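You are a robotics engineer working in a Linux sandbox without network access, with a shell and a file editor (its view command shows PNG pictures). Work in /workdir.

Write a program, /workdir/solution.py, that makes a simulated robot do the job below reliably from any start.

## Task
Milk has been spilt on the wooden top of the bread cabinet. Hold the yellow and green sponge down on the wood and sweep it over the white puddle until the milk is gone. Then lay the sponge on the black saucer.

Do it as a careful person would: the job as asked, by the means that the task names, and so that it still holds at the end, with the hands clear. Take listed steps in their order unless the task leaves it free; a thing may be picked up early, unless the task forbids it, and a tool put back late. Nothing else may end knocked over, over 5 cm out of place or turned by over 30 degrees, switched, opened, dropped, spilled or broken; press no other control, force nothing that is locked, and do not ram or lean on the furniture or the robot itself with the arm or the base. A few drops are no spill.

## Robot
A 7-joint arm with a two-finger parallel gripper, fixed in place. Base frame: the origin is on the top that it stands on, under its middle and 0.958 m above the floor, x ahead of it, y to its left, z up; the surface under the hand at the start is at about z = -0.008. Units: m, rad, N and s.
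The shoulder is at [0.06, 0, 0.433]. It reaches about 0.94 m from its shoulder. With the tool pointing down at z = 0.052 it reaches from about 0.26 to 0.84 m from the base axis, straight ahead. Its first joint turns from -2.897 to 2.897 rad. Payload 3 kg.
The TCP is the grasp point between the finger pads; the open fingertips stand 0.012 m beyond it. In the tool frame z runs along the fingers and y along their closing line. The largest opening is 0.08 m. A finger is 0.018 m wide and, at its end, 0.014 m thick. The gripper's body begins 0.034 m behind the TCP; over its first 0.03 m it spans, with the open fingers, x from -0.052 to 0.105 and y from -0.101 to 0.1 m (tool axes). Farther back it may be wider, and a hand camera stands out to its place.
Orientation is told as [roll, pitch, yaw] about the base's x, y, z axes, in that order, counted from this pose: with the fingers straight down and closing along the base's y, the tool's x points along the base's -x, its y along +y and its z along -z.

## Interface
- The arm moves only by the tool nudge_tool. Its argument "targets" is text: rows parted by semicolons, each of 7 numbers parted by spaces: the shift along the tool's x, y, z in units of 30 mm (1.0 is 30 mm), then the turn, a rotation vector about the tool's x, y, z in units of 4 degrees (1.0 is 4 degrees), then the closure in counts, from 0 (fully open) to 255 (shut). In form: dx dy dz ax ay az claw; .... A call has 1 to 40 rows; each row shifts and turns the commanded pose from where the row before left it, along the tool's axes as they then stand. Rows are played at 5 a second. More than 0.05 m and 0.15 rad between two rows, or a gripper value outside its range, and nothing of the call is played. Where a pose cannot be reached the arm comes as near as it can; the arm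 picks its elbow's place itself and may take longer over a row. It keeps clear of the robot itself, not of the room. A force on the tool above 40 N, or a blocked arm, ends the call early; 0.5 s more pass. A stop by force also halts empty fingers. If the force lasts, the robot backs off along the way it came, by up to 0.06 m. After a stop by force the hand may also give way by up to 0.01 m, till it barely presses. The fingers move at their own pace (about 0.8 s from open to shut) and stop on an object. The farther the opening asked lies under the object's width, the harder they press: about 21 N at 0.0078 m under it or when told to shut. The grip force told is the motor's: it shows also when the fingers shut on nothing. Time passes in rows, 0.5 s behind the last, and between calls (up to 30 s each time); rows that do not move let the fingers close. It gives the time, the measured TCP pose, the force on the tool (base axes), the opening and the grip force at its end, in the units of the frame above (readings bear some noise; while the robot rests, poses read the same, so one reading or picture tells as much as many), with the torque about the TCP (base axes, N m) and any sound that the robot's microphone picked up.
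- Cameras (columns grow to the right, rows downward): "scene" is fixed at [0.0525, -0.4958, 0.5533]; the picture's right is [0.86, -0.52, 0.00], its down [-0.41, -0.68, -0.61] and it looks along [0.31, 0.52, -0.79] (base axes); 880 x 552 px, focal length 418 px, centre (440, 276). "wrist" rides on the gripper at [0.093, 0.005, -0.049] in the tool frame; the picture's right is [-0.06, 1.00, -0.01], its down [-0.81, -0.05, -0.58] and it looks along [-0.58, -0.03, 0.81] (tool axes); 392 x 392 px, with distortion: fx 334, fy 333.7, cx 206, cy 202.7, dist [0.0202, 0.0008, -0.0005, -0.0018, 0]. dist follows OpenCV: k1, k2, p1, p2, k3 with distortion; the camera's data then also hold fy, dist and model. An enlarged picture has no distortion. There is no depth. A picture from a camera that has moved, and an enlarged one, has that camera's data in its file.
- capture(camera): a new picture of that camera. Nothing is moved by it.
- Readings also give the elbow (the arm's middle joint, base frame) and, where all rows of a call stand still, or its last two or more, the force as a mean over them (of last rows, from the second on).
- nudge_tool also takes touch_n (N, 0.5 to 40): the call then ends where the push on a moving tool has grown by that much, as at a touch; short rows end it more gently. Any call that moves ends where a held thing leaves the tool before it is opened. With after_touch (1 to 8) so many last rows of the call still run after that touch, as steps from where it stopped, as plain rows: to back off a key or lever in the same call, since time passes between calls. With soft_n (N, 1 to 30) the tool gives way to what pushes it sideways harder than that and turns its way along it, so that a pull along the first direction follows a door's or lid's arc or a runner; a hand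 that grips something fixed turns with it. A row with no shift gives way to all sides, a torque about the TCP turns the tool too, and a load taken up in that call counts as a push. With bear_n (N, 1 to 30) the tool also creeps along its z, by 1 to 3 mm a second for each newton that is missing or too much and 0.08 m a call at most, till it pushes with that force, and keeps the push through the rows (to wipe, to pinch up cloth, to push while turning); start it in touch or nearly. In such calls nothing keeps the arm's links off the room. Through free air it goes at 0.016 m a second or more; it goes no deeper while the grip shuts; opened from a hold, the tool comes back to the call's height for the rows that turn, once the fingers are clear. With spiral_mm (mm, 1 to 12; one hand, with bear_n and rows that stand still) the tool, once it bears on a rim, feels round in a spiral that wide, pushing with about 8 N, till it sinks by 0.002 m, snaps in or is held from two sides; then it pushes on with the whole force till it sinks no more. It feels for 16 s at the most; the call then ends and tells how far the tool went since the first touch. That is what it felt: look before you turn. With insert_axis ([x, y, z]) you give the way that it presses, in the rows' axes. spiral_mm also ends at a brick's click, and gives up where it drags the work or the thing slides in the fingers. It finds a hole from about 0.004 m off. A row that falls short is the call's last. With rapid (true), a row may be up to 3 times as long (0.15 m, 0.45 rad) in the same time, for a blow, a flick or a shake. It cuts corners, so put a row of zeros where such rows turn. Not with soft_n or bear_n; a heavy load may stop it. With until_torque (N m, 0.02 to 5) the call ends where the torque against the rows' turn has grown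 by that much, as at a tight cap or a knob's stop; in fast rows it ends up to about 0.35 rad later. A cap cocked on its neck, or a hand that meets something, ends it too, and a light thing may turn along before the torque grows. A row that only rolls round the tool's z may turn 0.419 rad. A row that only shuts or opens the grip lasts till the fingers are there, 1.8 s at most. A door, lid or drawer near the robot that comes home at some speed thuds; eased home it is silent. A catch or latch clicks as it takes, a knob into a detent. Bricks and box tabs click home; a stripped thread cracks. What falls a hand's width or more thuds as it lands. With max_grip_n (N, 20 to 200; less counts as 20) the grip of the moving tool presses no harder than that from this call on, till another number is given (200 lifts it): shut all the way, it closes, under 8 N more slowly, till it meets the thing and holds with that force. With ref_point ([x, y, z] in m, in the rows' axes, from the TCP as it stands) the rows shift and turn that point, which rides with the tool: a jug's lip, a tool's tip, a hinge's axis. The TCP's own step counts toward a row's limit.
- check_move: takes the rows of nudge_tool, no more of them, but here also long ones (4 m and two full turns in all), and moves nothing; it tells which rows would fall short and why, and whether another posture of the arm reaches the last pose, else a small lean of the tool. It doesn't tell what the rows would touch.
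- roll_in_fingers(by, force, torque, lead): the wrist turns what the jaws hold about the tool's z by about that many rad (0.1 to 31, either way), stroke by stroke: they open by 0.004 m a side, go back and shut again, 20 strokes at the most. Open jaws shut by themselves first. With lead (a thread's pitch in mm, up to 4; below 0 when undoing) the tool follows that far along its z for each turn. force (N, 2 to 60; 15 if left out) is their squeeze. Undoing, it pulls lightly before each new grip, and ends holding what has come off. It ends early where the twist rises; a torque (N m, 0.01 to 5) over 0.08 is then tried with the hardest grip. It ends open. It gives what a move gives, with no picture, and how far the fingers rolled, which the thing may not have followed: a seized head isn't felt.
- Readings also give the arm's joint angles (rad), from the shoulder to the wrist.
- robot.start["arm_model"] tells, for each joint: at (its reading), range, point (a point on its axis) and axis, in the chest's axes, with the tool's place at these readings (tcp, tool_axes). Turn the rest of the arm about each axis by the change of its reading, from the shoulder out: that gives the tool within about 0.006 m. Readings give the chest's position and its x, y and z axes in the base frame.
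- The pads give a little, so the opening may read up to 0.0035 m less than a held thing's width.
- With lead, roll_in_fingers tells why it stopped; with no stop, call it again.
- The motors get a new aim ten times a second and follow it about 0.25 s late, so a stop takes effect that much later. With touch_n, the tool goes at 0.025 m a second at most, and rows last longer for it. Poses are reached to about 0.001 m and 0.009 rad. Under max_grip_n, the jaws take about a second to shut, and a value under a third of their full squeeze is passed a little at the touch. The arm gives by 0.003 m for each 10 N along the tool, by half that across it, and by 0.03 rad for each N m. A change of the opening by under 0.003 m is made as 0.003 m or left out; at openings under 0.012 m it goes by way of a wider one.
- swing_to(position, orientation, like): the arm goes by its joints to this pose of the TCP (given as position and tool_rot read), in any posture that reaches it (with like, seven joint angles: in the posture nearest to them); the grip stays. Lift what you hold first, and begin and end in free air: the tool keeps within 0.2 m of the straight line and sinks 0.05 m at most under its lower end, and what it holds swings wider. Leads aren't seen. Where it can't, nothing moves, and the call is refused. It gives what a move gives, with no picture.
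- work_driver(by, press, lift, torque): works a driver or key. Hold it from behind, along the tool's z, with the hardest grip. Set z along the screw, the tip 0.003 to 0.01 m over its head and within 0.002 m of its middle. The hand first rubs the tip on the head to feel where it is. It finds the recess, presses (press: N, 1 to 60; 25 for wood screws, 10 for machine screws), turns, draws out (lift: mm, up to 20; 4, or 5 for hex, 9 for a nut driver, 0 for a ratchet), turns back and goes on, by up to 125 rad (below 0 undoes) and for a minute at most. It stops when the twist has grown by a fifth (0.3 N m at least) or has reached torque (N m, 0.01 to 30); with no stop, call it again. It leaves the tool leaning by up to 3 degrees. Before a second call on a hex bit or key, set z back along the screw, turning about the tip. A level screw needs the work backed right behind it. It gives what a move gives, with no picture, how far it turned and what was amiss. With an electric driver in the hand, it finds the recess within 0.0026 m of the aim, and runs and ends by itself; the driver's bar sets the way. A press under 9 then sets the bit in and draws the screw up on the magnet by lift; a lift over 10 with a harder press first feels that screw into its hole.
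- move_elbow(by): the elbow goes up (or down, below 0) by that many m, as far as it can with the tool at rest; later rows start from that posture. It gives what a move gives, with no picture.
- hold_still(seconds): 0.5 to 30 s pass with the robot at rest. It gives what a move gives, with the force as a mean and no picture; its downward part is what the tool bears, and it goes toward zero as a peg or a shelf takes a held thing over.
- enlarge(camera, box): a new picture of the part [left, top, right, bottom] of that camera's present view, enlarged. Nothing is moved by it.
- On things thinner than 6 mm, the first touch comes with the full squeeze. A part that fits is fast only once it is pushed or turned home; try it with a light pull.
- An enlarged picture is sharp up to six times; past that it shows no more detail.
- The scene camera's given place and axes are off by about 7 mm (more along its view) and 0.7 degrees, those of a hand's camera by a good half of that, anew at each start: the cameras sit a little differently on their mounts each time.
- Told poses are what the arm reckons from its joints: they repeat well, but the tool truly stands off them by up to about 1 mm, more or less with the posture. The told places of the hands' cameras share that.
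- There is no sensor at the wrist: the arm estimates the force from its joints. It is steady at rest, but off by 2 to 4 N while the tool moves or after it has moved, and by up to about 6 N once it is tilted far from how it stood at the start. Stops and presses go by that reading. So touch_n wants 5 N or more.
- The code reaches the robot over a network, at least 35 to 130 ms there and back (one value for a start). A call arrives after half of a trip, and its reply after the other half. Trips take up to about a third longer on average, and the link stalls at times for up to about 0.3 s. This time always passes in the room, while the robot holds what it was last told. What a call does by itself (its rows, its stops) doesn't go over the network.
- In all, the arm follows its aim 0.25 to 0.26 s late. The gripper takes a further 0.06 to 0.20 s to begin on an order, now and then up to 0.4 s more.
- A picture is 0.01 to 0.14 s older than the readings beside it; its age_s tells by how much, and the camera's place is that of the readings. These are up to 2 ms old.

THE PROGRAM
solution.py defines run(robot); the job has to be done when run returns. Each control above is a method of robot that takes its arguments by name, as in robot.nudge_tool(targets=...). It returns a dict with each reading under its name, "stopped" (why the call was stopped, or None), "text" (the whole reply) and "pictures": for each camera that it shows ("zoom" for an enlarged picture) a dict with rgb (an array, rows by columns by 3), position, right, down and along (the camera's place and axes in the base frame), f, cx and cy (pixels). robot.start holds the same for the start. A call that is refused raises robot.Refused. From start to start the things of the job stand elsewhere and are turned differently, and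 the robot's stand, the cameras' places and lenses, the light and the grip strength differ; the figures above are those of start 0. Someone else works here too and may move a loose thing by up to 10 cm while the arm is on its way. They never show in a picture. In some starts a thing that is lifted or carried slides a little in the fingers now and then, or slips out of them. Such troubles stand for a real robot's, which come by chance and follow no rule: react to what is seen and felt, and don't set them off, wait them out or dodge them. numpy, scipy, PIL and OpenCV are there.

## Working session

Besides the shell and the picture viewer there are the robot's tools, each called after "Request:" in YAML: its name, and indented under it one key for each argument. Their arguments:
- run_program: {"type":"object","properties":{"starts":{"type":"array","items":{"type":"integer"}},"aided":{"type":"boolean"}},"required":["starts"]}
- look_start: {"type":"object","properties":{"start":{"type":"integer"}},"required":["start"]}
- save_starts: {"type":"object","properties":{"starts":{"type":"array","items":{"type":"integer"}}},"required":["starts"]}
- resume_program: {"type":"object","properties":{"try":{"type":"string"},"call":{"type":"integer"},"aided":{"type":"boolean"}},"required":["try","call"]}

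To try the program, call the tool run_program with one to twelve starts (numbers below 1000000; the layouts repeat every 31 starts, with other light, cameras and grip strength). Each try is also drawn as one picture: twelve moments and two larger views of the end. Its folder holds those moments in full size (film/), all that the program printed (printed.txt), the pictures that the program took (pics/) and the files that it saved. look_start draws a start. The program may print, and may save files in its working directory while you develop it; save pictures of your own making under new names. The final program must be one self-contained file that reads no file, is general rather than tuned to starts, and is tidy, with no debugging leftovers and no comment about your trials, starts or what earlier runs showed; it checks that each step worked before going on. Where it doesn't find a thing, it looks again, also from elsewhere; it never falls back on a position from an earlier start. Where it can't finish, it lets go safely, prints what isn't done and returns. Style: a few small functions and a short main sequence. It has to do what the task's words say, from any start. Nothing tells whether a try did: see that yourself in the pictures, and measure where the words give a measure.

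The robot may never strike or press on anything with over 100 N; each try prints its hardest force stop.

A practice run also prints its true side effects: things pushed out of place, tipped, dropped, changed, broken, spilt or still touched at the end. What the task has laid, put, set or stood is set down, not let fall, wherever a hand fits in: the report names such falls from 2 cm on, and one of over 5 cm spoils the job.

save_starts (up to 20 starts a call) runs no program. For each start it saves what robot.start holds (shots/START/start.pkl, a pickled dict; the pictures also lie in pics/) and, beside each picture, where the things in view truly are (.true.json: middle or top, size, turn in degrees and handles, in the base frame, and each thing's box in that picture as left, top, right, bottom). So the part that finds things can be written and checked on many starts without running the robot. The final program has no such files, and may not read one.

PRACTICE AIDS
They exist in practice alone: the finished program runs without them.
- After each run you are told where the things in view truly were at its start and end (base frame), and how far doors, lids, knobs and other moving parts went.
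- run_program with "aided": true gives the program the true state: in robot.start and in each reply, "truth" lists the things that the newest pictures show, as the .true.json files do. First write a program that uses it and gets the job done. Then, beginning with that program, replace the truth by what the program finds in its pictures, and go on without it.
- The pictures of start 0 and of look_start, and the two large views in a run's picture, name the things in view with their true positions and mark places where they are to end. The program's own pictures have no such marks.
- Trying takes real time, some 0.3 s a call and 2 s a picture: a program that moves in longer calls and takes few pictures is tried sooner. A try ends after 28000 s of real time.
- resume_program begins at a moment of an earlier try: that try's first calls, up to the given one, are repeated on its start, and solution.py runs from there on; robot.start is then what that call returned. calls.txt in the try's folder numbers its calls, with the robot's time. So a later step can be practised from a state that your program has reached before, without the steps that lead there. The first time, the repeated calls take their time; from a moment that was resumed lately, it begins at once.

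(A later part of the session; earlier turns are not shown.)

```bash
cd /workdir && cat dev/p0_head.py dev/p1_vision.py
```

```text
"""Wipe the spilt milk off the cabinet with the sponge, then lay the sponge on the saucer."""
import contextlib
import itertools

import cv2
import numpy as np
from scipy import ndimage, signal
from scipy.spatial import cKDTree
from scipy.spatial.transform import Rotation

# The things (m).
SPONGE_LENGTH, SPONGE_WIDTH, SPONGE_HEIGHT = 0.09, 0.06, 0.032
SQUEEZED_LENGTH = 0.1
SAUCER_RADIUS, SAUCER_HEIGHT, SAUCER_FLOOR = 0.072, 0.021, 0.011
CLUTTER_HEIGHT = 0.08
WALL_GAP = 0.02
TABLE_DOUBT = 0.02

# The robot (m, rad).
SHOULDER = np.array([0.06, 0.0, 0.433])
UPPER_ARM, FOREARM = 0.3266, 0.3928
UPPER_ARM_CRANK, FOREARM_CRANK = 0.255, 0.212
WRIST_BACK, WRIST_ASIDE = 0.207, 0.088
PLATE = np.array([[-0.2, -0.13, 0.07], [0.145, 0.21, 0.1]])
POLE = np.array([-0.16, 0.165])
FOOT_RADIUS = 0.115
FINGERTIP, OPEN = 0.012, 0.08
SPIN_RANGE = (-1.95, 3.52)
DOWN = np.diag([-1.0, 1.0, -1.0])

# The way of working (m, N). Heights are those of the TCP over the wood.
GRIP_GAP, LOOSE_GAP = 0.034, 0.067
GRIP_HEIGHT = 0.023
HOVER = 0.06
WIPE_FORCE = 5


class Dropped(Exception):
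    """The sponge has slipped out of the fingers."""


class Unfinished(Exception):
    """A step of the job could not be done."""


def grid(*axes):
    return np.array(list(itertools.product(*axes)), float)


def heading(angle):
    return np.stack([np.cos(angle), np.sin(angle)], -1)


def circles(radii, count):
    return np.vstack([radius * heading(2 * np.pi * np.arange(count) / count) for radius in radii])


def frame(angle):
    return heading(angle + np.array([0, np.pi / 2]))


def length(vectors):
    return np.linalg.norm(vectors, axis=-1)


def wrap(angle, period=2 * np.pi):
    return (angle + period / 2) % period - period / 2


def tool_pose(reading):
    return np.array(reading["position"]), Rotation.from_euler("xyz", reading["tool_rot"]).as_matrix() @ DOWN


# ---------------------------------------------------------------- seeing

def robot_balls(reading):
    """Balls (centre, radius) that cover the robot as it stands."""
    tcp, axes = tool_pose(reading)
    roll, elbow = reading["joint angles"][6], np.array(reading["elbow"])

    def hand(*point):
        return tcp + axes @ point

    wrist = hand(WRIST_ASIDE * np.cos(roll), -WRIST_ASIDE * np.sin(roll), -WRIST_BACK)
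    links = [([0.03, 0, 0.15], SHOULDER, 0.095), (SHOULDER, elbow, 0.1), (elbow, wrist, 0.1),
             (wrist, hand(0, 0, -0.24), 0.07), (hand(0, 0, -0.24), hand(0, 0, -0.12), 0.06),
             (hand(0, -0.07, -0.06), hand(0, 0.07, -0.06), 0.043),
             (hand(0, -0.07, -0.11), hand(0, 0.07, -0.1), 0.052),
             (hand(0.03, 0, -0.1), hand(0.095, 0, -0.055), 0.028),
             (hand(0, -0.05, 0), hand(0, 0.05, 0), 0.02), ([*POLE, 0.1], [*POLE, 0.8], 0.045)]
    return [(centre, radius) for a, b, radius in links for centre in np.linspace(a, b, 10)]


class Picture:
    """A camera picture, with each pixel's ray and what the robot leaves free of it."""

    def __init__(self, camera, reading, on_hand, horizon=np.inf):
        self.on_hand = on_hand
        self.eye = np.array(camera["position"])
        self.axes = np.array([camera["right"], camera["down"], camera["along"]])
        self.lens = np.array([[camera["f"], 0, camera["cx"]],
                              [0, camera.get("fy") or camera["f"], camera["cy"]], [0, 0, 1]])
        rgb = camera["rgb"]
        if camera.get("dist") is not None:
            maps = cv2.initUndistortRectifyMap(self.lens, np.array(camera["dist"], float), None, self.lens,
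                                               rgb.shape[1::-1], cv2.CV_32FC1)
            rgb = cv2.remap(rgb, *maps, cv2.INTER_LINEAR, borderMode=cv2.BORDER_REPLICATE)
        logs = np.log(cv2.GaussianBlur(rgb.astype(np.float32), (0, 0), 0.7) + 8)
        self.red, self.green, self.blue = cv2.split(logs)
        self.warmth = self.red - self.blue
        rows, columns = np.indices(rgb.shape[:2])
        rays = np.dstack([columns, rows, np.ones_like(rows)]) @ np.linalg.inv(self.lens).T @ self.axes
        self.rays = (rays / length(rays)[..., None]).astype(np.float32)
        self.free = ~self.robot_pixels(reading) & (rows < camera["cy"] + camera["f"] * horizon)
        near = self.free & (length(self.on_plane(0) - SHOULDER[:2]) < 0.7)
        brown = near & (self.warmth > 0.3) & (self.blue < np.log(95)) & (self.red > self.green - 0.05)
        lime = 2 * self.green - self.red - self.blue
        self.wood_warmth, self.wood_blue, wood_lime = 0.6, np.log(55), 0.0
        if brown.sum() > 200:
            self.wood_warmth, self.wood_blue, wood_lime = np.median(np.dstack([self.warmth, self.blue, lime])[brown], 0)
        self.lime = lime - wood_lime
        self.grey = self.warmth < 0.6 * self.wood_warmth
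        self.wood = ~self.grey & (self.blue < self.wood_blue + 0.6)
        self.black = self.grey & (self.blue < self.wood_blue + 1.1)
        self.greenness = np.minimum(self.green - self.red, 1.5 * (self.green - self.blue))

    def robot_pixels(self, reading):
        with np.errstate(divide="ignore", invalid="ignore"):
            reach = (PLATE - self.eye)[:, None, None] / self.rays
        hidden = np.maximum(reach.min(0).max(-1), 0) < reach.max(0).min(-1)
        balls = robot_balls(reading)
        if self.on_hand:
            tcp, axes = tool_pose(reading)
            aside = reading["finger_gap"] / 2 + 0.012
            balls = [(tcp + axes @ point, 0.017) for point in grid([0], [-aside, aside], [-0.015, 0.004])]
        for centre, radius in balls:
            offset = (centre - self.eye).astype(np.float32)
            hidden |= self.rays @ offset > np.sqrt(max(offset @ offset - radius ** 2, 0))
        return hidden

    def on_plane(self, z, pixels=Ellipsis):
        """Where the pixels' rays meet the level z."""
        rays = self.rays[pixels]
        return self.eye[:2] + rays[..., :2] * (z - self.eye[2]) / np.minimum(rays[..., 2:], -1e-3)

    def project(self, places, z):
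        seen = (np.insert(places, 2, z, axis=-1) - self.eye) @ self.axes.T @ self.lens.T
        return np.where(seen[..., 2:] > 0.01, seen[..., :2] / np.maximum(seen[..., 2:], 0.01), -9)

    def at(self, layer, places, z):
        """A layer's values where it shows these places; zero outside the picture."""
        return ndimage.map_coordinates(layer, self.project(places, z).T[::-1], order=0)

    def shows(self, mask, places, z):
        """Whether some of the places are in view, and nearly all of those lie in the mask."""
        free = self.at(self.free, places, z)
        return free.sum() >= 3 and self.at(mask, places, z)[free].mean() > 0.9

    def from_above(self, z, cell, *layers):
        """The level z as a map: each cell's place, whether it is in view, and the layers there."""
        ticks = np.arange(-0.85, 0.85, cell)
        places = np.dstack(np.meshgrid(ticks[ticks > -0.45], ticks)) + SHOULDER[:2]
        pixels = self.project(places, z).astype(np.float32)
        free, *maps = (cv2.remap(layer.astype(np.float32), pixels, None, cv2.INTER_LINEAR)
                       for layer in (self.free, *layers))
        return (places, free > 0.99, *maps)


def grow(mask, pixels):
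    """The mask made wider by so many pixels, or narrower below 0."""
    brush = cv2.getStructuringElement(cv2.MORPH_ELLIPSE, (2 * abs(pixels) + 1,) * 2)
    return (cv2.dilate if pixels > 0 else cv2.erode)(mask.astype(np.uint8), brush, borderValue=0) > 0


def blobs(mask, least):
    _, labels, stats, _ = cv2.connectedComponentsWithStats(mask.astype(np.uint8), connectivity=4)
    return (labels == i for i in np.flatnonzero(stats[:, cv2.CC_STAT_AREA] >= least) if i)


def slope(layer):
    """The layer's gradient per pixel, as complex numbers."""
    return (cv2.Sobel(layer, cv2.CV_32F, 1, 0) + 1j * cv2.Sobel(layer, cv2.CV_32F, 0, 1)) / 8


def footprints(picture, masks, bottom, top, rough):
    """Rectangles (x, y, direction, long side, short side) of blocks between two levels that look like the masks."""
    cut = ~grow(picture.free, -2) & (not rough)
    for blob in (blob for mask in masks for blob in blobs(grow(grow(mask & picture.free, -1), 1), 80)):
        points = picture.on_plane(top, blob)
        points = points[picture.at(blob, points, bottom)]
        if len(points) < 40 or cut[blob].any() or length(points.mean(0) - SHOULDER[:2]) > 0.8:
            continue
        outline = cv2.convexHull(points.astype(np.float32) * 1000)
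        centre, sides, angle = cv2.minAreaRect(outline)
        if rough or cv2.contourArea(outline) > 0.8 * sides[0] * sides[1]:
            direction = np.radians(angle + 90 * (sides[0] < sides[1]))
            yield centre[0] / 1000, centre[1] / 1000, direction, max(sides) / 1000, min(sides) / 1000


def find_sponge(picture, table, rough=False):
    """(x, y, direction of the long side, width seen from above) of the sponge, or None.

    Its green face, on the wood or raised by the saucer, is the surest sign. Failing that, its whole outline
    is fitted, lying flat or on its side. For a rough place a part of the green face will do.
    """
    greens = [picture.greenness > level for level in (0.1, 0.17, 0.25, 0.35)]
    wholes = [picture.lime > level for level in (0.2, 0.3)]
    face = SPONGE_HEIGHT - 0.004
    guesses = [(0, greens, face, face, SPONGE_WIDTH),
               (1, greens, face + 0.018, face + 0.018, SPONGE_WIDTH),
               (2, wholes, 0.002, SPONGE_HEIGHT - 0.002, SPONGE_WIDTH),
               (2, wholes, 0.002, SPONGE_WIDTH - 0.002, SPONGE_HEIGHT)]
    fits = []
    for doubt, masks, bottom, top, width in guesses:
        for *place, long, short in footprints(picture, masks, table + bottom, table + top, rough and masks is greens):
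            misfit = np.hypot(long - SPONGE_LENGTH, short - width)
            DBG.setdefault('sponge', []).append([top, *place, long, short, misfit])  #DBG
            if misfit < (0.055 if rough and doubt == 0 else 0.017):
                fits.append((misfit >= 0.017, doubt, misfit, *place, width))
    return np.array(min(fits)[3:]) if fits else None


def find_overhang(picture, reading):
    """How far the held sponge's middle lies beyond the TCP, by the near edge of its green face, or None."""
    face = max(blobs(grow(picture.greenness > 0.12, -2), 8000), key=np.sum, default=None)
    if face is None:
        return None
    tcp, axes = tool_pose(reading)
    eye, rays = (picture.eye - tcp) @ axes, picture.rays[face] @ axes
    return SQUEEZED_LENGTH / 2 - np.percentile(eye[0] - eye[2] * rays[:, 0] / rays[:, 2], 99.8)


def find_saucer(picture, table, rough=False, cell=0.002):
    """(x, y) of a dark, colourless disc with a round rim of the saucer's size, or None."""
    glossy_black = np.maximum(picture.black, 0.7 * picture.grey)
    places, seen, black, wood, red, warmth, greenness = picture.from_above(
        table + SAUCER_HEIGHT, cell, glossy_black, picture.wood, picture.red, picture.warmth, picture.greenness)
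    sponge = grow(grow(greenness > 0.25, -4), 12)
    black, seen = np.maximum(black, grow(sponge, 12)), grow(seen, -2)
    ticks = np.arange(-50, 51) * cell
    spoke = ticks[None] + 1j * ticks[:, None]
    beyond = np.abs(spoke) - SAUCER_RADIUS

    def mean(layer, shape, where=seen, least_share=0.3):
        total, share = (signal.fftconvolve(a, b / np.abs(b).sum(), "same").real
                        for a, b in ((layer * where, shape), (1.0 * where, np.abs(shape))))
        return total / np.maximum(share, least_share)

    edges = slope(red) ** 2 + slope(warmth) ** 2
    edges /= np.abs(edges) + 0.03 ** 2
    rims = [(np.abs(beyond - extra) < 0.003) * np.exp(-2j * np.angle(spoke)) for extra in (-0.004, 0, 0.003)]
    roundness = np.max([mean(edges, rim, seen & ~sponge, 0.45) for rim in rims], 0)
    darkness, on_wood = mean(black, beyond < -0.008), mean(wood, np.abs(beyond - 0.016) < 0.008)
    score = roundness * darkness ** 2 * np.minimum(2.5 * on_wood, 1)
    score[(length(places - SHOULDER[:2]) > 0.8) | (length(places) < FOOT_RADIUS + 0.045)] = 0
    if picture.on_hand:
        score[length(places - picture.eye[:2]) > 0.1 + picture.eye[2]] *= 0.5
    best = np.unravel_index(score.argmax(), score.shape)
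    DBG['saucer'] = (score[best], places[best], roundness[best], darkness[best], on_wood[best])  #DBG
    return places[best] if score[best] > (0.35 if rough else 0.5) else None


def find_puddle(picture, table, rough=False):
    """Points of an even, white, sharply edged patch with wood all round it, or None. Glare has no such edge."""
    steep = np.abs(slope(picture.blue))
    edged = grow(steep > 0.07, 3) & grow(picture.free, -3)
    places = picture.on_plane(table)
    white = picture.free & (picture.warmth < 0.4 * picture.wood_warmth) & (picture.greenness < 0.12)
    white &= length(places - SHOULDER[:2]) < 0.8
    best, most = None, 0.25 if rough else 0.78
    for level in np.arange(picture.wood_blue + 0.6, 5.6, 0.05):
        for blob in blobs(grow(grow(white & (np.abs(picture.blue - level) < 0.08), -2), 2), 150):
            points = places[grow(blob, 1)]
            narrow, wide = sorted(cv2.minAreaRect(points.astype(np.float32))[1])
            if not 0.06 < wide < min(0.16, (2.1 if rough else 1.6) * narrow) or np.median(steep[blob]) > 0.014:
                continue
            ring = points.mean(0) + circles(wide / 2 + np.array([0.015, 0.03, 0.045]), 60)
            free = picture.at(picture.free, ring, table)
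            wood = picture.at(picture.warmth, ring, table) > np.median(picture.warmth[blob]) + 0.2
            score = edged[grow(blob, 1) & ~blob].mean() * min((wood & free).mean() / max(0.9 * free.mean(), 0.6), 1)
            DBG.setdefault('puddle', []).append([*points.mean(0), score, wide, narrow])  #DBG
            if score > most:
                best, most = points[::len(points) // 1500 + 1], score
    return best


def find_wall_foot(picture, table, inside, cell=0.004):
    """Points of the straight, shaded line where the wood meets a pale wall beyond the inside places."""
    pale = picture.grey & (picture.blue > picture.wood_blue + 0.25)
    places, seen, wood, pale, light = picture.from_above(table, cell, picture.wood, pale, picture.green)
    wood = grow(grow((wood > 0.5) & seen, -3), 3)
    pale = (pale > 0.5) & seen
    cells = np.argwhere(wood & ~grow(wood, -1) & grow(seen, -2))
    points = places[tuple(cells.T)]
    best, most = np.empty((0, 2)), 0.1 / cell
    for normal in heading(np.radians(np.arange(0, 360, 1.5))):
        def at(layer, offset):
            return ndimage.map_coordinates(layer, (cells + normal[::-1] * offset / cell).T, order=0)

        out = points @ normal
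        fitting = at(wood, -0.03) & at(pale, 0.06) & ~at(wood, 0.03) & ~at(wood, 0.15)
        fitting &= at(light, 0.01) < at(light, 0.05) - 0.12
        fitting &= (out > max(0.22, (inside @ normal).max() + 0.02, picture.eye[:2] @ normal + 0.09)) & (out < 0.75)
        if fitting.sum() > most:
            votes = (np.abs(out[fitting, None] - out[fitting]) < 0.006).sum(1)
            distance = out[fitting][votes.argmax()]
            line = points[fitting & (np.abs(out - distance) < 0.006)]
            behind = places[wood][places[wood] @ normal > distance + 0.02]
            score = len(line) - (length(behind - line.mean(0)) < 0.3).sum() / 20
            if score > most:
                best, most = line, score
    return best


def find_clutter(picture, table):
    """Points of dark, busy structure, such as a basket, which the wood's straight grain lacks."""
    usual = cv2.medianBlur((picture.red * 45).astype(np.uint8), 31) / 45
    busy = cv2.cornerMinEigenVal(picture.red, 11) > 0.004
    return picture.on_plane(table + 0.015, busy & (picture.red < usual - 0.2) & grow(picture.free, -8) & ~grow(
        grow(picture.grey, -2), 6))


def looks_clean(picture, table, places):
    """Which of the places are in plain view and have no sharply edged white at or near them."""
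    pale = picture.grey & (picture.blue > picture.wood_blue + 0.5)
    white = grow(pale & grow(np.abs(slope(picture.blue)) > 0.09, 4), -1) & picture.free
    sponge = grow(picture.lime > 0.3, -3)
    plain = grow(picture.free & ~sponge & (picture.blue < picture.wood_blue + 1.0), -4)
    return picture.at(plain, places, table) & (cKDTree(picture.on_plane(table, white)).query(places)[0] > 0.012)
```

```bash
cd /workdir && cat dev/p2_plan.py dev/p3_task.py
```

```text
# ---------------------------------------------------------------- planning
# A stance is (azimuth, radius, z, spin, lean): the TCP's place about the shoulder's axis, the hand's
# turn about its fingers (0: camera toward the robot) and its lean away from the robot.

STANCE_SCALE = np.array([0.4, 1, 1, 0.12, 0.25])


def stance_at(place, z, yaw, lean=0.0):
    """The stance with the TCP over a place and the camera facing along yaw. All may be arrays."""
    out = np.asarray(place) - SHOULDER[:2]
    azimuth = np.arctan2(out[..., 1], out[..., 0])
    spin = wrap(yaw - azimuth - np.mean(SPIN_RANGE)) + np.mean(SPIN_RANGE)
    return np.stack(np.broadcast_arrays(azimuth, length(out), z, spin, lean), -1)


def poses(stances):
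    """TCP positions and tool axes of an (n, 5) array of stances."""
    azimuth, radius, z, spin, lean = stances.T
    axes = Rotation.from_euler("ZYZ", np.c_[azimuth, lean, spin]).as_matrix() @ DOWN
    return np.c_[SHOULDER[:2] + radius[:, None] * heading(azimuth), z], axes


HAND_BALLS = np.vstack([grid([-0.032, 0.012], np.linspace(-0.081, 0.081, 5), [-0.054, -0.1], [0.02]),
                        [[0.09, 0, -0.056, 0.022]], grid([0], [0], [-0.13, -0.19, -0.245], [0.048])])


def arm_shape(stances):
    """Elbow, wrist and the forearm's direction in the arm's upright plane, as radius + i z from the shoulder."""
    _, radius, z, _, lean = stances.T
    wrist = radius + 1j * (z - SHOULDER[2]) + (1j * WRIST_BACK - WRIST_ASIDE) * np.exp(-1j * lean)
    span = np.clip(np.abs(wrist), 0.1, 0.719)
    at_shoulder = np.arccos((UPPER_ARM ** 2 + span ** 2 - FOREARM ** 2) / (2 * UPPER_ARM * span))
    elbow = UPPER_ARM * np.exp(1j * (np.angle(wrist) + at_shoulder))
    return elbow, wrist, np.exp(1j * (np.angle(elbow - wrist) - FOREARM_CRANK))


def upright_joints(stance):
    """The joint angles that hold a stance with elbow and wrist in the arm's upright plane."""
    elbow, _, forearm = arm_shape(stance)
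    shoulder, tilt = np.pi / 2 - np.angle(elbow) - UPPER_ARM_CRANK, np.angle(forearm / 1j)
    return np.array([stance[0], shoulder, 0, np.pi - shoulder - tilt, 0, tilt + stance[4], -stance[3]])


def arm_balls(stances):
    """Centres and radii of balls that cover hand, wrist and forearm, and how far the joints are in range."""
    azimuth, _, _, spin, lean = stances.T
    elbow, wrist, forearm = arm_shape(stances)
    span, wrist_bend = np.abs(wrist), np.angle(forearm / 1j) + lean
    in_range = np.min([span - 0.22, 0.7 - span, 0.2 * (wrist_bend + 0.55),
                       0.2 * (spin - SPIN_RANGE[0]), 0.2 * (SPIN_RANGE[1] - spin)], 0)
    links = [(wrist, 0), (wrist, 0.078), (wrist + 0.22 * forearm, 0), (wrist + 0.31 * forearm, 0),
             (elbow, -0.06), (elbow, 0.06)]
    arm = [SHOULDER + np.c_[point.real[:, None] * heading(azimuth) + aside * heading(azimuth + np.pi / 2), point.imag]
           for point, aside in links]
    tcp, axes = poses(stances)
    hand = tcp[:, None] + HAND_BALLS[:, :3] @ axes.transpose(0, 2, 1)
    return np.hstack([hand, np.stack(arm, 1)]), np.r_[HAND_BALLS[:, 3], [0.056] * len(links)], in_range


class Room:
    """What is known of the surroundings, and how much room a stance has in them."""

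    def __init__(self):
        self.table = 0.0
        self.sponge = self.saucer = self.puddle = None
        self.walls = []
        self.clutter = np.empty((0, 2))

    def note_wall(self, picture, inside):
        foot = find_wall_foot(picture, self.table, inside)
        if len(foot):
            middle = foot.mean(0)
            normal = np.linalg.svd(foot - middle, full_matrices=False)[2][1]
            doubt = 0.002 + 0.03 * length(np.r_[middle, 0] - picture.eye)
            self.walls.append((len(foot), normal * np.sign(normal @ middle), middle, doubt))

    def note_clutter(self, picture):
        cells = np.unique(np.round(find_clutter(picture, self.table), 2), axis=0)
        cells = cells[np.abs(length(cells - SHOULDER[:2]) - 0.65) < 0.27]
        for thing, radius in ((self.sponge, 0.08), (self.saucer, 0.11)):
            if thing is not None:
                cells = cells[length(cells - thing[:2]) > radius]
        crowded = cKDTree(cells).query_ball_point(cells, 0.05, return_length=True) >= 12
        self.clutter = np.unique(np.vstack([self.clutter, cells[crowded]]), axis=0)

    def wall(self):
        """Normal and safe distance of the wall: its direction by the longest sighting, its place by the surest."""
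        normal = max(self.walls, key=lambda wall: wall[0])[1]
        _, _, middle, doubt = min((wall for wall in self.walls if wall[1] @ normal > 0.99), key=lambda wall: wall[3])
        return normal, middle @ normal + WALL_GAP - doubt

    def clearance(self, stances):
        """Spare room to the wall, the top and the robot itself, and spare room to loose clutter."""
        flat = stances.reshape(-1, 5)
        centres, radii, in_range = arm_balls(flat)
        outside = np.abs(centres - PLATE.mean(0)) - np.ptp(PLATE, axis=0) / 2
        column = length(centres[..., :2] - SHOULDER[:2]) - np.interp(centres[..., 2], [0.17, 0.24], [0.09, 0.068])
        gaps = [length(np.maximum(outside, 0)) + np.minimum(outside.max(-1), 0) - 0.003,
                np.maximum(column, centres[..., 2] - 0.52), length(centres[..., :2] - POLE) - 0.045,
                centres[..., 2] - self.table - 0.005]
        if self.walls:
            normal, distance = self.wall()
            gaps.append(distance - centres[..., :2] @ normal)
        firm = np.minimum((np.min(gaps, 0) - radii).min(1), in_range)
        loose = np.ones(len(flat))
        low = flat[:, 2] < CLUTTER_HEIGHT + 0.06
        if len(self.clutter) and low.any():
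            centres = np.hstack([centres[low, :21:2], poses(flat[low])[0][:, None] + [0, 0, 0.03]])
            aside = cKDTree(self.clutter).query(centres[..., :2], distance_upper_bound=0.12)[0]
            gap = np.maximum(np.minimum(aside, 0.12), centres[..., 2] - self.table - CLUTTER_HEIGHT)
            loose[low] = (gap - np.r_[radii[:21:2], 0.052]).min(1)
        return firm.reshape(stances.shape[:-1]), loose.reshape(stances.shape[:-1])

    def ranked(self, options, costs, count=10):
        """Some unlike options, each a series of stances, that have room; the cheapest and roomiest come first."""
        if not len(options):
            return []
        firm, loose = (room.min(1) for room in self.clearance(options))
        costs = costs + 40 * np.maximum(0.02 - firm, 0) + 40 * np.maximum(0.03 - loose, 0)
        left = (firm > 0) & (np.abs(np.diff(options[..., 3])) < 1).all(1)
        chosen = []
        while left.any() and len(chosen) < count:
            chosen.append(options[left][costs[left].argmin()])
            left &= length((options - chosen[-1]) * STANCE_SCALE).max(1) > 0.003 * len(chosen)
        return chosen

    def route(self, start, goal, random):
        """A short, clear path of stances, bent by two waypoints, or None."""
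        low = [-2.8, 0.2, self.table + 0.07, SPIN_RANGE[0], -0.1]
        high = [2.8, max(0.5, start[1], goal[1]), 0.32, SPIN_RANGE[1], 0.5]
        bends = np.linspace(start, goal, 4)[1:3]
        for spread in (0, 1, 1, 0.6, 0.4, 0.25, 0.15):
            noise = random.normal(size=(150 if spread else 1, 2, 5)) * [0.4, 0.07, 0.06, 1.0, 0.15] * spread
            noise[0] = 0
            first, second = np.clip(bends + noise, low, high).transpose(1, 0, 2)
            paths = np.hstack([np.linspace(a, b, 16, axis=1) for a, b in ((start, first), (first, second), (second, goal))])
            steps = length(np.diff(paths, axis=1) * STANCE_SCALE)
            firm, loose = self.clearance(paths)
            cramped = (np.maximum(0.015 - firm, 0) / 0.007) ** 2 + (np.maximum(0.02 - loose, 0) / 0.015) ** 2
            best = ((steps * (1 + cramped[:, 1:])).sum(1) + 0.03 * cramped.max(1)).argmin()
            bends = np.array([first[best], second[best]])
            if not cramped[best].any():
                break
        allowed = np.minimum(firm[best, 0] + 0.1 * np.r_[0, steps[best].cumsum()], 0) - 0.004
        print('   route', start, goal, 'firm %.3f %.3f %.3f loose %.3f' % (firm[best, 0], firm[best].min(), firm[best, -1], loose[best].min()), (firm[best] > allowed).all())  #DBG
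        return paths[best] if (firm[best] > allowed).all() else None


# ---------------------------------------------------------------- moving

class Arm:
    """The robot, moved by stances."""

    def __init__(self, robot):
        self.robot, self.now = robot, robot.start
        self.room = Room()
        self.gap = OPEN
        self.overhang = 0.0  # how far the held sponge's middle lies beyond the TCP, away from the camera
        self.random = np.random.default_rng(0)
        tcp, axes = tool_pose(self.now)
        camera = self.now["pictures"]["wrist"]
        self.eye = (camera["position"] - tcp) @ axes
        self.eye_axes = np.array([camera["right"], camera["down"], camera["along"]]) @ axes
        self.picture_top = -camera["cy"] / camera["f"]
        self.inside = np.array([self.now["pictures"]["scene"]["position"][:2], tcp[:2]])

    @property
    def stance(self):
        tcp, axes = tool_pose(self.now)
        azimuth = stance_at(tcp[:2], 0, 0)[0]
        turn = Rotation.from_euler("z", -azimuth).as_matrix() @ axes @ DOWN
        return stance_at(tcp[:2], tcp[2], azimuth + np.arctan2(*turn[1, :2]), np.arctan2(turn[0, 2], turn[2, 2]))

    @property
    def height(self):
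        return self.now["position"][2] - self.room.table

    @property
    def holding(self):
        return self.gap == GRIP_GAP and self.now["grip_force"] > 2.5

    @property
    def horizon(self):
        """Where the held sponge begins in the wrist picture, in focal lengths below its centre."""
        edge = self.eye_axes @ ([SQUEEZED_LENGTH / 2 + 0.003 - self.overhang, 0, GRIP_HEIGHT] - self.eye)
        return edge[1] / edge[2] if self.holding else np.inf

    def check_grip(self):
        if self.gap == GRIP_GAP and not self.holding:
            raise Dropped

    def look(self, name):
        """A new picture. The wrist's also tells where a held sponge has slid to in the fingers."""
        camera = self.robot.capture(camera=name)["pictures"][name]
        picture = Picture(camera, self.now, name == "wrist")
        if picture.on_hand and self.holding:
            self.overhang = np.clip(find_overhang(picture, self.now) or self.overhang, -0.015, 0.03)
            picture = Picture(camera, self.now, True, self.horizon)
            print('   held', self.overhang)  #DBG
        import json; open('looks.txt', 'a').write(json.dumps([name, list(map(float, camera['position'])), {k: self.now[k] for k in ('position', 'tool_rot', 'joint angles', 'elbow', 'finger_gap')}, float(self.horizon), float(self.room.table)], default=list) + '\n')  #DBG
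        return picture

    def rows(self, path, step):
        """Rows that lead from the present pose through the path's stances, each about a step long."""
        path = np.vstack([self.stance, path])
        change = np.abs(np.diff(path, axis=0))
        shift = length(np.c_[change[:, 0] * np.maximum(path[1:, 1], path[:-1, 1]), change[:, 1:3]])
        turn = np.hypot(np.maximum(np.abs(np.diff(path[:, 0] + path[:, 3])), change[:, 3]), change[:, 4])
        progress = np.r_[0, (np.maximum(shift, turn / 3.2) / step + 1e-9).cumsum()]
        ticks = np.linspace(0, progress[-1], int(progress[-1]) + 2)
        tcp, axes = poses(np.array([np.interp(ticks, progress, column) for column in path.T]).T)
        tcp[0], axes[0] = tool_pose(self.now)
        shifts = np.einsum("ni,nij->nj", np.diff(tcp, axis=0), axes[:-1]) / 0.03
        turns = Rotation.from_matrix(axes[:-1].transpose(0, 2, 1) @ axes[1:]).as_rotvec(degrees=True) / 4
        claw = 255 * (1 - self.gap / OPEN)
        rows = []
        for row in np.c_[shifts, turns]:
            parts = int(max(length(row[:3]) / 1.6, length(row[3:]) / 2.1)) + 1
            rows += [" ".join(f"{value:.4f}" for value in (*row / parts, claw))] * parts
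        return rows

    def follow(self, path, step=0.035, **feel):
        """Move through the stances; True if nothing stopped the arm or held it short."""
        rows = self.rows(path, step)
        for first in range(0, len(rows), 40):
            self.now = self.robot.nudge_tool(targets="; ".join(rows[first:first + 40]), **feel)
            n = self.now; print('  t%.0f' % n['clock'], len(rows), feel, self.stance, 'F', n['ft_force'], 'g', n['finger_gap'], n['grip_force'], 'q', np.round(n['joint angles'], 1), (n['stopped'] or '')[:60], [l for l in n['text'].split('\n') if 'out of reach' in l])  #DBG
            if self.now["stopped"] or "out of reach" in self.now["text"]:
                return False
        return True

    def can_follow(self, path):
        step = 0.035
        while len(rows := self.rows(path, step)) > 40:
            step *= 1.2
        text = self.robot.check_move(targets="; ".join(rows))["text"]
        if "fall short" in text: print('   check', len(rows), text[-170:])  #DBG
        return "fall short" not in text

    def straighten(self):
        """Bring a wrist that has wandered back into the upright plane, for which the paths are planned."""
        joints = upright_joints(self.stance)
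        if np.abs(joints - self.now["joint angles"])[[4, 6]].max() > 0.25:
            with contextlib.suppress(self.robot.Refused):
                self.now = self.robot.swing_to(position=self.now["position"], orientation=self.now["tool_rot"],
                                               like=joints.tolist())
            print('   straighten t%.0f' % self.now['clock'], joints, self.now['joint angles'], self.now['stopped'])  #DBG

    def travel(self, path):
        """Follow a path through free air, in legs of limited spin; True on arrival."""
        step, feel = 0.025 if self.holding else 0.035, {} if self.room.walls else {"touch_n": 12}
        spun = np.r_[0, np.abs(np.diff(path[:, 3])).cumsum()]
        cuts = np.linspace(0, spun[-1], int(spun[-1] / 1.2) + 2)[1:-1]
        for leg in np.split(path, np.searchsorted(spun, cuts)):
            self.straighten()
            if not self.follow(leg, step, **feel):
                return False
        return True

    def approach(self, options, costs):
        """Travel to the first stance of the best option that can be done whole; gives that option or None."""
        self.check_grip()
        for option in self.room.ranked(options, costs):
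            path = self.room.route(self.stance, option[0], self.random)
            arrived = path is not None and self.can_follow(np.vstack([path, option])) and self.travel(path)
            self.check_grip()
            if arrived:
                return option
        print('   no approach', len(options), len(self.room.ranked(options, costs)))  #DBG
        return None

    def rise_to(self, height, step=0.015, **feel):
        stance = self.stance
        stance[2] = self.room.table + height
        return self.follow(stance, step, **feel)
< truncated lines 276-300 >
...h = tcp[:, 2] > self.room.table + 0.065
        self.approach(stances[high, None], costs[high])
        picture = self.look("wrist")
        self.room.note_wall(picture, self.inside)
        if self.room.walls: print('   wall', *self.room.wall(), len(self.room.walls))  #DBG
        return picture


# ---------------------------------------------------------------- the job

WIPING, LAYING = "wiping up the milk", "laying the sponge on the saucer"
FINDERS = {"sponge": find_sponge, "saucer": find_saucer, "puddle": find_puddle}


def middle(thing):
    return thing.mean(0) if thing.ndim == 2 else thing[:2]


def glance(arm):
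    """Note the wall and the things' rough places from the pictures of the start."""
    room = arm.room
    for name in ("scene", "wrist"):
        picture = Picture(arm.now["pictures"][name], arm.now, name == "wrist")
        room.note_wall(picture, arm.inside)
        for thing, find in FINDERS.items():
            if getattr(room, thing) is None:
                setattr(room, thing, find(picture, room.table, rough=True))


def hints(arm, name):
    """Places where a thing may lie: its last one, then what both cameras show as the hand looks round."""
    room, find = arm.room, FINDERS[name]
    last = getattr(room, name)
    azimuths = np.radians([0, -30, -60, -90, 30, 60, 90, 120, -120])
    spots = [SHOULDER[:2] + radius * heading(azimuth) for radius in (0.36, 0.55) for azimuth in azimuths]
    if room.walls:
        normal, distance = room.wall()
        spots = [spot for spot in spots if spot @ normal < distance]
    if last is not None:
        yield last
        spots.insert(0, middle(last))
    for spot in spots:
        yield find(arm.look("scene"), room.table, rough=True)
        yield find(arm.view(spot, 0.3 if arm.holding else 0.38), room.table, rough=True)


def locate(arm, name, distance):
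    """Find a thing, and give the wrist picture from that distance that confirms it where it was expected."""
    room, find, failed = arm.room, FINDERS[name], []
    for place in (middle(hint) for hint in hints(arm, name) if hint is not None):
        tries = 2
        while len(eyes := [eye for spot, eye in failed if length(spot - place) < 0.04]) < tries and len(failed) < 24:
            picture = arm.view(place, distance, eyes)
            found = find(picture, room.table)
            print('locate', name, place, '->', None if found is None else (middle(found) if name == 'puddle' else found), np.hstack(DBG['saucer']) if name == 'saucer' else '')  #DBG
            if found is not None and length(middle(found) - place) < 0.05:
                setattr(room, name, found)
                return picture
            failed.append((place, picture.eye))
            found = find(picture, room.table, rough=True)
            if found is not None and length(middle(found) - place) < 0.15:
                place, tries = middle(found), 6
    raise Unfinished(f"the {name} was not found")


def on_saucer(room, sponge):
    return length(sponge[:2] - room.saucer) < SAUCER_RADIUS + 0.02


def grasps(room, sponge):
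    """Ways down to a sponge, with the fingers across its width, and their costs.

    The fingers go a little to the camera's side of the middle, so that the sponge hides less of its view.
    """
    flip, twist, slide, lean = grid([0, np.pi], [0, -0.08, 0.08], [0, 0.006, 0.012], [0, 0.06, 0.12]).T
    yaw = sponge[2] + flip + twist
    place = sponge[:2] - slide[:, None] * heading(yaw)
    options = np.stack([stance_at(place, room.table + height, yaw, lean) for height in (HOVER, 0.035, FINGERTIP)], 1)
    costs = 4 * np.abs(twist) + 40 * np.abs(slide - 0.006) + 5 * lean
    across = 0.048 * heading(yaw + np.pi / 2)
    free = np.minimum(length(place + across - room.saucer), length(place - across - room.saucer)) > SAUCER_RADIUS + 0.01
    free |= on_saucer(room, sponge)
    return options[free], costs[free]


def drag_sponge(arm):
    """Slide and turn the sponge with two fingertips to where the hand has room to take it."""
    room = arm.room
    start, direction = room.sponge[:2], room.sponge[2]
    inward = np.arctan2(*(middle(room.puddle) - start)[::-1])
    shifts = [[0, 0], *grid([0.03, 0.05], [-1.1, -0.55, 0, 0.55, 1.1]), *grid([0.08, 0.11, 0.15], [-0.35, 0, 0.35])]
    share = np.linspace(0, 1, 6)
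    options, costs = [], []
    for (far, bearing), turn in itertools.product(shifts, np.linspace(-1.2, 1.2, 9)):
        way = heading(inward + bearing)
        track = start + share[:, None] * far * way
        to_saucer = length(track - room.saucer)
        taking, _ = grasps(room, np.r_[track[-1], direction + turn])
        if to_saucer.min() < min(to_saucer[0], SAUCER_RADIUS + 0.06) or not len(taking):
            continue
        spare = room.clearance(taking)[0].min(1).max()
        press = track - (0.009 * way if far else 0)
        for flip, twist, lean in grid([-np.pi / 2, np.pi / 2], [0, -0.4, 0.4, -0.8, 0.8], [0, 0.15, 0.3, 0.4, 0.6, 0.8]):
            yaw = direction + flip + twist + share * turn
            stances = stance_at(press, room.table + SPONGE_HEIGHT + 0.006, yaw, lean)
            options.append(np.vstack([stances[0] + [0, 0, 0.027, 0, 0], stances]))
            costs.append(5 * far + 0.6 * abs(turn) + 0.6 * abs(twist) + lean + 150 * max(0.02 - spare, 0))
    path = arm.approach(np.array(options), np.array(costs)) if options else None
    if path is None:
        raise Unfinished("the hand has no room at the sponge")
    print('drag', path[1], path[-1])  #DBG
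    arm.set_gap(0.03)
    if not arm.rise_to(0.016, 0.003, touch_n=12):
        path[:, 2] = arm.now["position"][2]
        arm.follow(path[1:], 0.008)
    arm.rise_to(HOVER + 0.01)
    arm.set_gap(OPEN)
    moved = poses(path[[1, -1]])[0][:, :2]
    room.sponge[:2] += moved[1] - moved[0]


def tip_sponge(arm):
    """Push a sponge that stands on its side over with one finger, toward the open wood."""
    room = arm.room
    place, way = room.sponge[:2], heading(room.sponge[2] + np.pi / 2)
    way *= np.copysign(1, way @ (middle(room.puddle) - place))
    flip, lean = grid([0, np.pi], [0, 0.15, 0.3, 0.45]).T
    options = np.stack([stance_at(place + far * way, room.table + height, room.sponge[2] + flip, lean)
                        for far, height in ((0, 0.09), (0, HOVER), (0.06, HOVER))], 1)
    path = arm.approach(options, 4 * lean + 0.2 * np.abs(options[:, 0, 3] - arm.stance[3]))
    if path is None:
        raise Unfinished("the hand has no room at the sponge")
    print('topple', room.sponge)  #DBG
    arm.follow(path[1:], 0.005, touch_n=10)
    room.sponge[:2] += 0.045 * way


def hover_over_sponge(arm):
    """Line the open hand up over the sponge, correcting by the wrist picture; False if it isn't under it."""
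    room = arm.room
    for _ in range(3):
        if room.sponge[3] < SPONGE_WIDTH:
            tip_sponge(arm)
            return False
        options, costs = grasps(room, room.sponge)
        if arm.approach(options, costs + 0.2 * np.abs(options[:, 0, 3] - arm.stance[3])) is None:
            drag_sponge(arm)
            return False
        picture, base = arm.look("wrist"), room.table + SAUCER_FLOOR * on_saucer(room, room.sponge)
        found = find_sponge(picture, base)
        print('hover', found)  #DBG
        if found is None:
            face = room.sponge[:2] + grid([-0.025, 0, 0.025], [-0.02, 0, 0.02]) @ frame(room.sponge[2])
            return picture.shows(picture.lime > 0.2, face, base + SPONGE_HEIGHT - 0.004)
        change, room.sponge = found - room.sponge, found
        along, across = np.abs(frame(found[2]) @ change[:2])
        if along < 0.01 and across < 0.004 and abs(wrap(change[2], np.pi)) < 0.07 and not change[3]:
            return True
    return False


def free_hand(arm):
    if arm.height < HOVER - 0.005:
        arm.rise_to(HOVER + 0.015)
    if arm.gap < OPEN:
        arm.set_gap(OPEN)


def pick_up_sponge(arm):
    """Straddle the sponge, feel for the wood with the fingertips and grip just above it."""
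    room = arm.room
    for _ in range(8):
        free_hand(arm)
        locate(arm, "sponge", 0.19)
        if not hover_over_sponge(arm):
            continue
        if arm.rise_to(0.034, 0.004, touch_n=9):
            arm.rise_to(-0.015, 0.0012, touch_n=9)
        print('touch', arm.height, arm.now['wrist_torque'])  #DBG
        tcp, axes = tool_pose(arm.now)
        if not on_saucer(room, room.sponge):
            if abs(tcp[2] - FINGERTIP) > TABLE_DOUBT:
                continue
            room.table = tcp[2] - FINGERTIP
        arm.overhang = (tcp[:2] - room.sponge[:2]) @ axes[:2, 0]
        arm.rise_to(max(GRIP_HEIGHT, arm.height + 0.005))
        arm.set_gap(GRIP_GAP)
        arm.rise_to(HOVER)
        if arm.holding:
            arm.look("wrist")
            print('overhang', arm.overhang, arm.horizon)  #DBG
            return
    raise Unfinished("the sponge could not be picked up")


def sweeps(arm, milk, yaw, lean, shift):
    """Lanes, side by side, along which the sponge's long edge passes over all the milk and back."""
    local = milk @ frame(yaw).T
    centre, half = (local.max(0) + local.min(0)) / 2, np.ptp(local, axis=0) / 2
    aside, stroke = max(half[0] - 0.025, 0.01), max(half[1] + 0.003, 0.04)
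    corners = grid([0, -aside, aside], [-stroke, 0, stroke, 0, -stroke]) + [shift - arm.overhang, 0]
    return stance_at((centre + corners) @ frame(yaw), arm.room.table + GRIP_HEIGHT, yaw, lean)


def wipe(arm, milk):
    """Hold the sponge down on the wood and sweep it over the milk."""
    ways = grid(np.radians(np.arange(0, 360, 10)), [0, 0.05, 0.1, 0.15], [0, -0.015, 0.015])
    options = np.array([sweeps(arm, milk, *way) for way in ways])
    spin = options[:, 0, 3]
    costs = 0.2 * np.abs(spin) + 0.15 * np.abs(spin - arm.stance[3]) + np.abs(ways) @ [0, 10, 80]
    track = poses(options.reshape(-1, 5))[0].reshape(len(ways), -1, 3)[..., :2]
    costs += 40 * np.maximum(SAUCER_RADIUS + 0.06 - length(track - arm.room.saucer).min(1), 0)
    path = arm.approach(np.hstack([options[:, :1] + [0, 0, HOVER - GRIP_HEIGHT, 0, 0], options]), costs)
    if path is None:
        raise Unfinished("the hand has no room at the milk")
    print('wipe', path[1], np.array([c.min() for c in arm.room.clearance(path)]))  #DBG
    arm.rise_to(GRIP_HEIGHT + 0.012)
    arm.check_grip()
    if arm.rise_to(0.004, 0.002, touch_n=5):
        raise Unfinished("no wood was felt under the sponge")
    for lane in np.split(path[1:], 3) * 2:
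        lane[:, 2] = arm.now["position"][2]
        if not (arm.holding and arm.follow(lane, 0.012, bear_n=WIPE_FORCE)):
            break
    arm.rise_to(HOVER)
    arm.check_grip()


def milk_left(arm):
    """The puddle's places that look clean from none of a few viewpoints; glare shifts between them."""
    doubtful, eyes = arm.room.puddle, []
    while len(doubtful) and len(eyes) < 4:
        picture = arm.view(middle(doubtful), 0.23, eyes)
        doubtful = doubtful[~looks_clean(picture, arm.room.table, doubtful)]
        eyes.append(picture.eye)
        print('doubtful', len(doubtful))  #DBG
    return doubtful


def carry_over(arm, centre):
    """Bring the held sponge over a place, as level and as near to it as there is room for; True on arrival."""
    offsets = np.vstack([[0, 0], grid([0.008, 0.016], np.radians(np.arange(0, 360, 45)))])
    yaw, lean, index = grid(np.radians(np.arange(0, 360, 15)), np.linspace(0, 0.7, 11), range(len(offsets))).T
    off, bearing = offsets[index.astype(int)].T
    place = centre + off[:, None] * heading(bearing) - arm.overhang * heading(yaw)
    options = np.stack([stance_at(place, arm.room.table + height, yaw, lean)
                        for height in (0.13, HOVER, 0.028 + 0.025 * lean)], 1)
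    return arm.approach(options, 4 * lean + 50 * off + 0.2 * np.abs(options[:, 0, 3] - arm.stance[3])) is not None


def let_go(arm):
    """Lower the sponge until it rests, open the hand and lift it away."""
    arm.rise_to(HOVER + 0.005, 0.005, touch_n=9)
    arm.check_grip()
    arm.rise_to(FINGERTIP + 0.004, 0.002, touch_n=5)
    arm.check_grip()
    arm.set_gap(LOOSE_GAP)
    arm.rise_to(arm.height + 0.008)
    arm.set_gap(OPEN)
    arm.rise_to(HOVER + 0.015)


def lay_on_saucer(arm):
    """Lay the held sponge on the saucer; True if it is then seen lying there."""
    room = arm.room
    for _ in range(3):
        locate(arm, "saucer", 0.27)
        if not carry_over(arm, room.saucer):
            raise Unfinished("the hand has no room at the saucer")
        below = find_saucer(arm.look("wrist"), room.table, rough=True)
        print('over', below, DBG['saucer'][0])  #DBG
        if below is not None and length(below - room.saucer) < 0.015:
            break
        print('moved')  #DBG
    let_go(arm)
    picture = locate(arm, "saucer", 0.22)
    room.sponge = find_sponge(picture, room.table + SAUCER_FLOOR, rough=True)
    print('laid', room.sponge, room.saucer)  #DBG
    return room.sponge is not None and length(room.sponge[:2] - room.saucer) < 0.028


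def withdraw(arm):
    """Set down what is still held, and lift the hand well clear of the things."""
    room = arm.room
    with contextlib.suppress(Dropped):
        if arm.holding:
            if not carry_over(arm, room.saucer):
                carry_over(arm, middle(room.puddle))
            let_go(arm)
    free_hand(arm)
    shifts = grid([0, -0.2, 0.2], [0, -0.05, 0.05, 0.1], [0, -0.04], [0], [0])
    options = arm.stance + [0, 0, 0.2 - arm.height, 0, 0] + shifts
    arm.approach(options[:, None], length(shifts * STANCE_SCALE))


def do_job(arm, to_do):
    """Work through the steps, striking each off once it is seen to be done."""
    room = arm.room
    glance(arm)
    room.note_clutter(locate(arm, "puddle", 0.36))
    print('clutter', len(arm.room.clutter), cKDTree(arm.room.clutter).query(middle(arm.room.puddle))[0])  #DBG
    locate(arm, "saucer", 0.28)
    milk, wipes = room.puddle, 0
    for _ in range(16):
        try:
            arm.check_grip()
            if not arm.holding:
                pick_up_sponge(arm)
            if len(milk) and wipes < 5:
                wipe(arm, milk)
                milk, wipes = milk_left(arm), wipes + 1
                if not len(milk):
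                    to_do.remove(WIPING)
            elif lay_on_saucer(arm):
                to_do.remove(LAYING)
                return
        except Dropped:
            print('dropped', arm.now['position'])  #DBG
            room.sponge[:2] = arm.now["position"][:2]
            free_hand(arm)


def run(robot):
    np.set_printoptions(precision=3, suppress=True, linewidth=200)  #DBG
    arm, to_do = Arm(robot), [WIPING, LAYING]
    try:
        do_job(arm, to_do)
    except (Unfinished, robot.Refused) as trouble:
        print(f"Stopped: {trouble}.")
    with contextlib.suppress(robot.Refused):
        withdraw(arm)
    print(f"Not done: {' and '.join(to_do)}." if to_do else "Done: the milk is gone and the sponge lies on the saucer.")
```

```bash
cd /workdir && tail -n +80 runs/017_start79/log.txt; sed -n 270,305p dev/p2_plan.py; ls runs/017_start79 runs/017_start79/pics; cat runs/017_start79/printed.txt | tail
```

```text
   route [-0.976  0.383  0.054  0.103  0.004] [-0.816  0.394  0.203  0.104  0.023] firm 0.087 0.087 0.092 loose 1.000 True
  t119 7 {} [-0.815  0.395  0.203  0.108  0.025] F [-1.6, 0.5, -2.1] g 0.0356 8.0 q [-0.8  0.1 -0.   2.7  0.   0.4 -0.1]  []
   held -0.00024585779074556835
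   wall [0.724 0.69 ] 0.3993314317916786 2
doubtful 0
   route [-0.815  0.395  0.203  0.108  0.025] [ 0.671  0.264  0.27  -0.083  0.174] firm 0.093 0.000 0.000 loose 1.000 True
  t124 17 {} [-0.072  0.312  0.303  0.341  0.076] F [0.6, -0.7, -1.6] g 0.0356 7.8 q [-0.2 -0.5  0.2  2.9  0.1  0.8 -0.4]  []
  t127 11 {} [ 0.673  0.263  0.271 -0.082  0.175] F [0.0, -0.9, 1.3] g 0.0356 7.9 q [ 0.3 -0.6  0.5  3.   0.4  0.9 -0.2]  []
   held 0.00023933298442541107
   wall [0.724 0.69 ] 0.3993314317916786 2
locate saucer [0.232 0.146] -> [0.222 0.15 ] [0.826 0.222 0.15  0.854 0.983 1.   ]
   no approach 4488 0
Stopped: the hand has no room at the saucer.
   no approach 4488 0
   route [ 0.673  0.263  0.271 -0.082  0.175] [-0.837  0.369  0.126 -0.211  0.   ] firm -0.000 -0.000 0.079 loose 1.000 True
   straighten t130 [ 0.673 -0.512  0.     3.015  0.     0.814  0.082] [0.682, -0.513, -0.012, 3.014, -0.007, 0.815, 0.086] None
  t135 24 {} [-0.84   0.369  0.126 -0.207 -0.002] F [-0.8, 1.9, 2.3] g 0.0356 8.3 q [-0.4  0.3 -0.3  2.7  0.7  0.1 -0.3]  []
  t139 14 {'touch_n': 9} [-0.839  0.37   0.061 -0.206 -0.002] F [-1.2, 0.9, 1.0] g 0.0356 8.1 q [-0.7  0.6  0.1  2.6  1.  -0.  -0.6]  []
  t144 25 {'touch_n': 5} [-0.838  0.369  0.021 -0.207 -0.002] F [2.4, -0.1, 2.1] g 0.0356 8.4 q [-0.9  0.7  0.2  2.5  1.  -0.2 -0.6] stopped in row 22: the force on the tool changed by as much  []
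  gap 0.067 0.0664 0.1 [1.9, 0.4, 0.5]
  t147 1 {} [-0.839  0.369  0.028 -0.206 -0.002] F [2.3, 0.2, -0.7] g 0.0664 0.0 q [-0.9  0.7  0.2  2.5  1.  -0.2 -0.6]  []
  gap 0.08 0.0796 0.0 [2.3, 0.1, -0.6]
  t151 3 {} [-0.839  0.369  0.071 -0.206 -0.002] F [-1.7, 1.0, 0.2] g 0.0796 0.0 q [-0.7  0.5  0.   2.6  0.9 -0.  -0.6]  []
   route [-0.839  0.369  0.071 -0.206 -0.002] [-0.839  0.369  0.196 -0.206 -0.002] firm 0.094 0.062 0.062 loose 1.000 True
   straighten t153 [-0.839  0.517  0.     2.702  0.    -0.079  0.206] [-0.831, 0.517, -0.007, 2.7, -0.005, -0.073, 0.215] None
  t155 4 {} [-0.839  0.368  0.196 -0.201 -0.01 ] F [1.0, -0.5, -1.5] g 0.0796 0.1 q [-0.9  0.   0.   2.8  0.   0.3  0.2]  []
Not done: laying the sponge on the saucer.
        return None

    def rise_to(self, height, step=0.015, **feel):
        stance = self.stance
        stance[2] = self.room.table + height
        return self.follow(stance, step, **feel)

    def set_gap(self, gap):
        self.gap = gap
        self.now = self.robot.nudge_tool(targets="; ".join([f"0 0 0 0 0 0 {255 * (1 - gap / OPEN):.1f}"] * 3))
        self.now = self.robot.hold_still(seconds=0.5)
        print('  gap', gap, self.now['finger_gap'], self.now['grip_force'], self.now['ft_force'])  #DBG

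    def view(self, place, distance, shunned=(), spin=None):
        """A wrist picture of a place from about that distance and spin, and away from the shunned viewpoints."""
        count, spin = 2000, self.stance[3] if spin is None else spin
        yaw, lean = self.random.uniform(-np.pi, np.pi, count), self.random.uniform(-0.3, 0.5, count).clip(0)
        miss = self.random.normal(size=(count, 3)) * [0.07, 0.05, 0.2]
        row = (self.picture_top + self.horizon) / 2 + 0.4 * miss[:, 1] if self.holding else miss[:, 1]
        sight = np.c_[miss[:, 0], row, np.ones(count)] @ self.eye_axes
        seen_at = self.eye + sight * distance * np.exp(miss[:, 2:])
        tcp = target = np.r_[place, self.room.table + 0.01]
        for _ in range(4):
            axes = poses(stance_at(tcp[..., :2], tcp[..., 2], yaw, lean))[1]
            tcp = target - np.einsum("nij,nj->ni", axes, seen_at)
        stances = stance_at(tcp[:, :2], tcp[:, 2], yaw, lean)
        costs = length(miss * [3, 4, 3]) + lean + 0.4 * np.abs(stances[:, 3] - spin)
        costs += 10 * np.maximum(stances[:, 1] - 0.48, 0)
        for eye in shunned:
            costs += 3 * np.maximum(1 - length(tcp + axes @ self.eye - eye) / (0.7 * distance), 0)
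        high = tcp[:, 2] > self.room.table + 0.065
        self.approach(stances[high, None], costs[high])
        picture = self.look("wrist")
        self.room.note_wall(picture, self.inside)
        if self.room.walls: print('   wall', *self.room.wall(), len(self.room.walls))  #DBG
        return picture
runs/017_start79:
calls.txt
film
film.png
log.txt
looks.txt
pics
printed.txt
solution.py

runs/017_start79/pics:
000_scene.json
000_scene.png
000_wrist.json
000_wrist.png
004_wrist.json
004_wrist.png
007_wrist.json
007_wrist.png
012_wrist.json
012_wrist.png
016_wrist.json
016_wrist.png
019_wrist.json
019_wrist.png
023_wrist.json
023_wrist.png
026_wrist.json
026_wrist.png
027_scene.json
027_scene.png
032_wrist.json
032_wrist.png
036_wrist.json
036_wrist.png
053_wrist.json
053_wrist.png
057_wrist.json
057_wrist.png
066_wrist.json
066_wrist.png
086_wrist.json
086_wrist.png
091_wrist.json
091_wrist.png
Stopped: the hand has no room at the saucer.
Not done: laying the sponge on the saucer.
```

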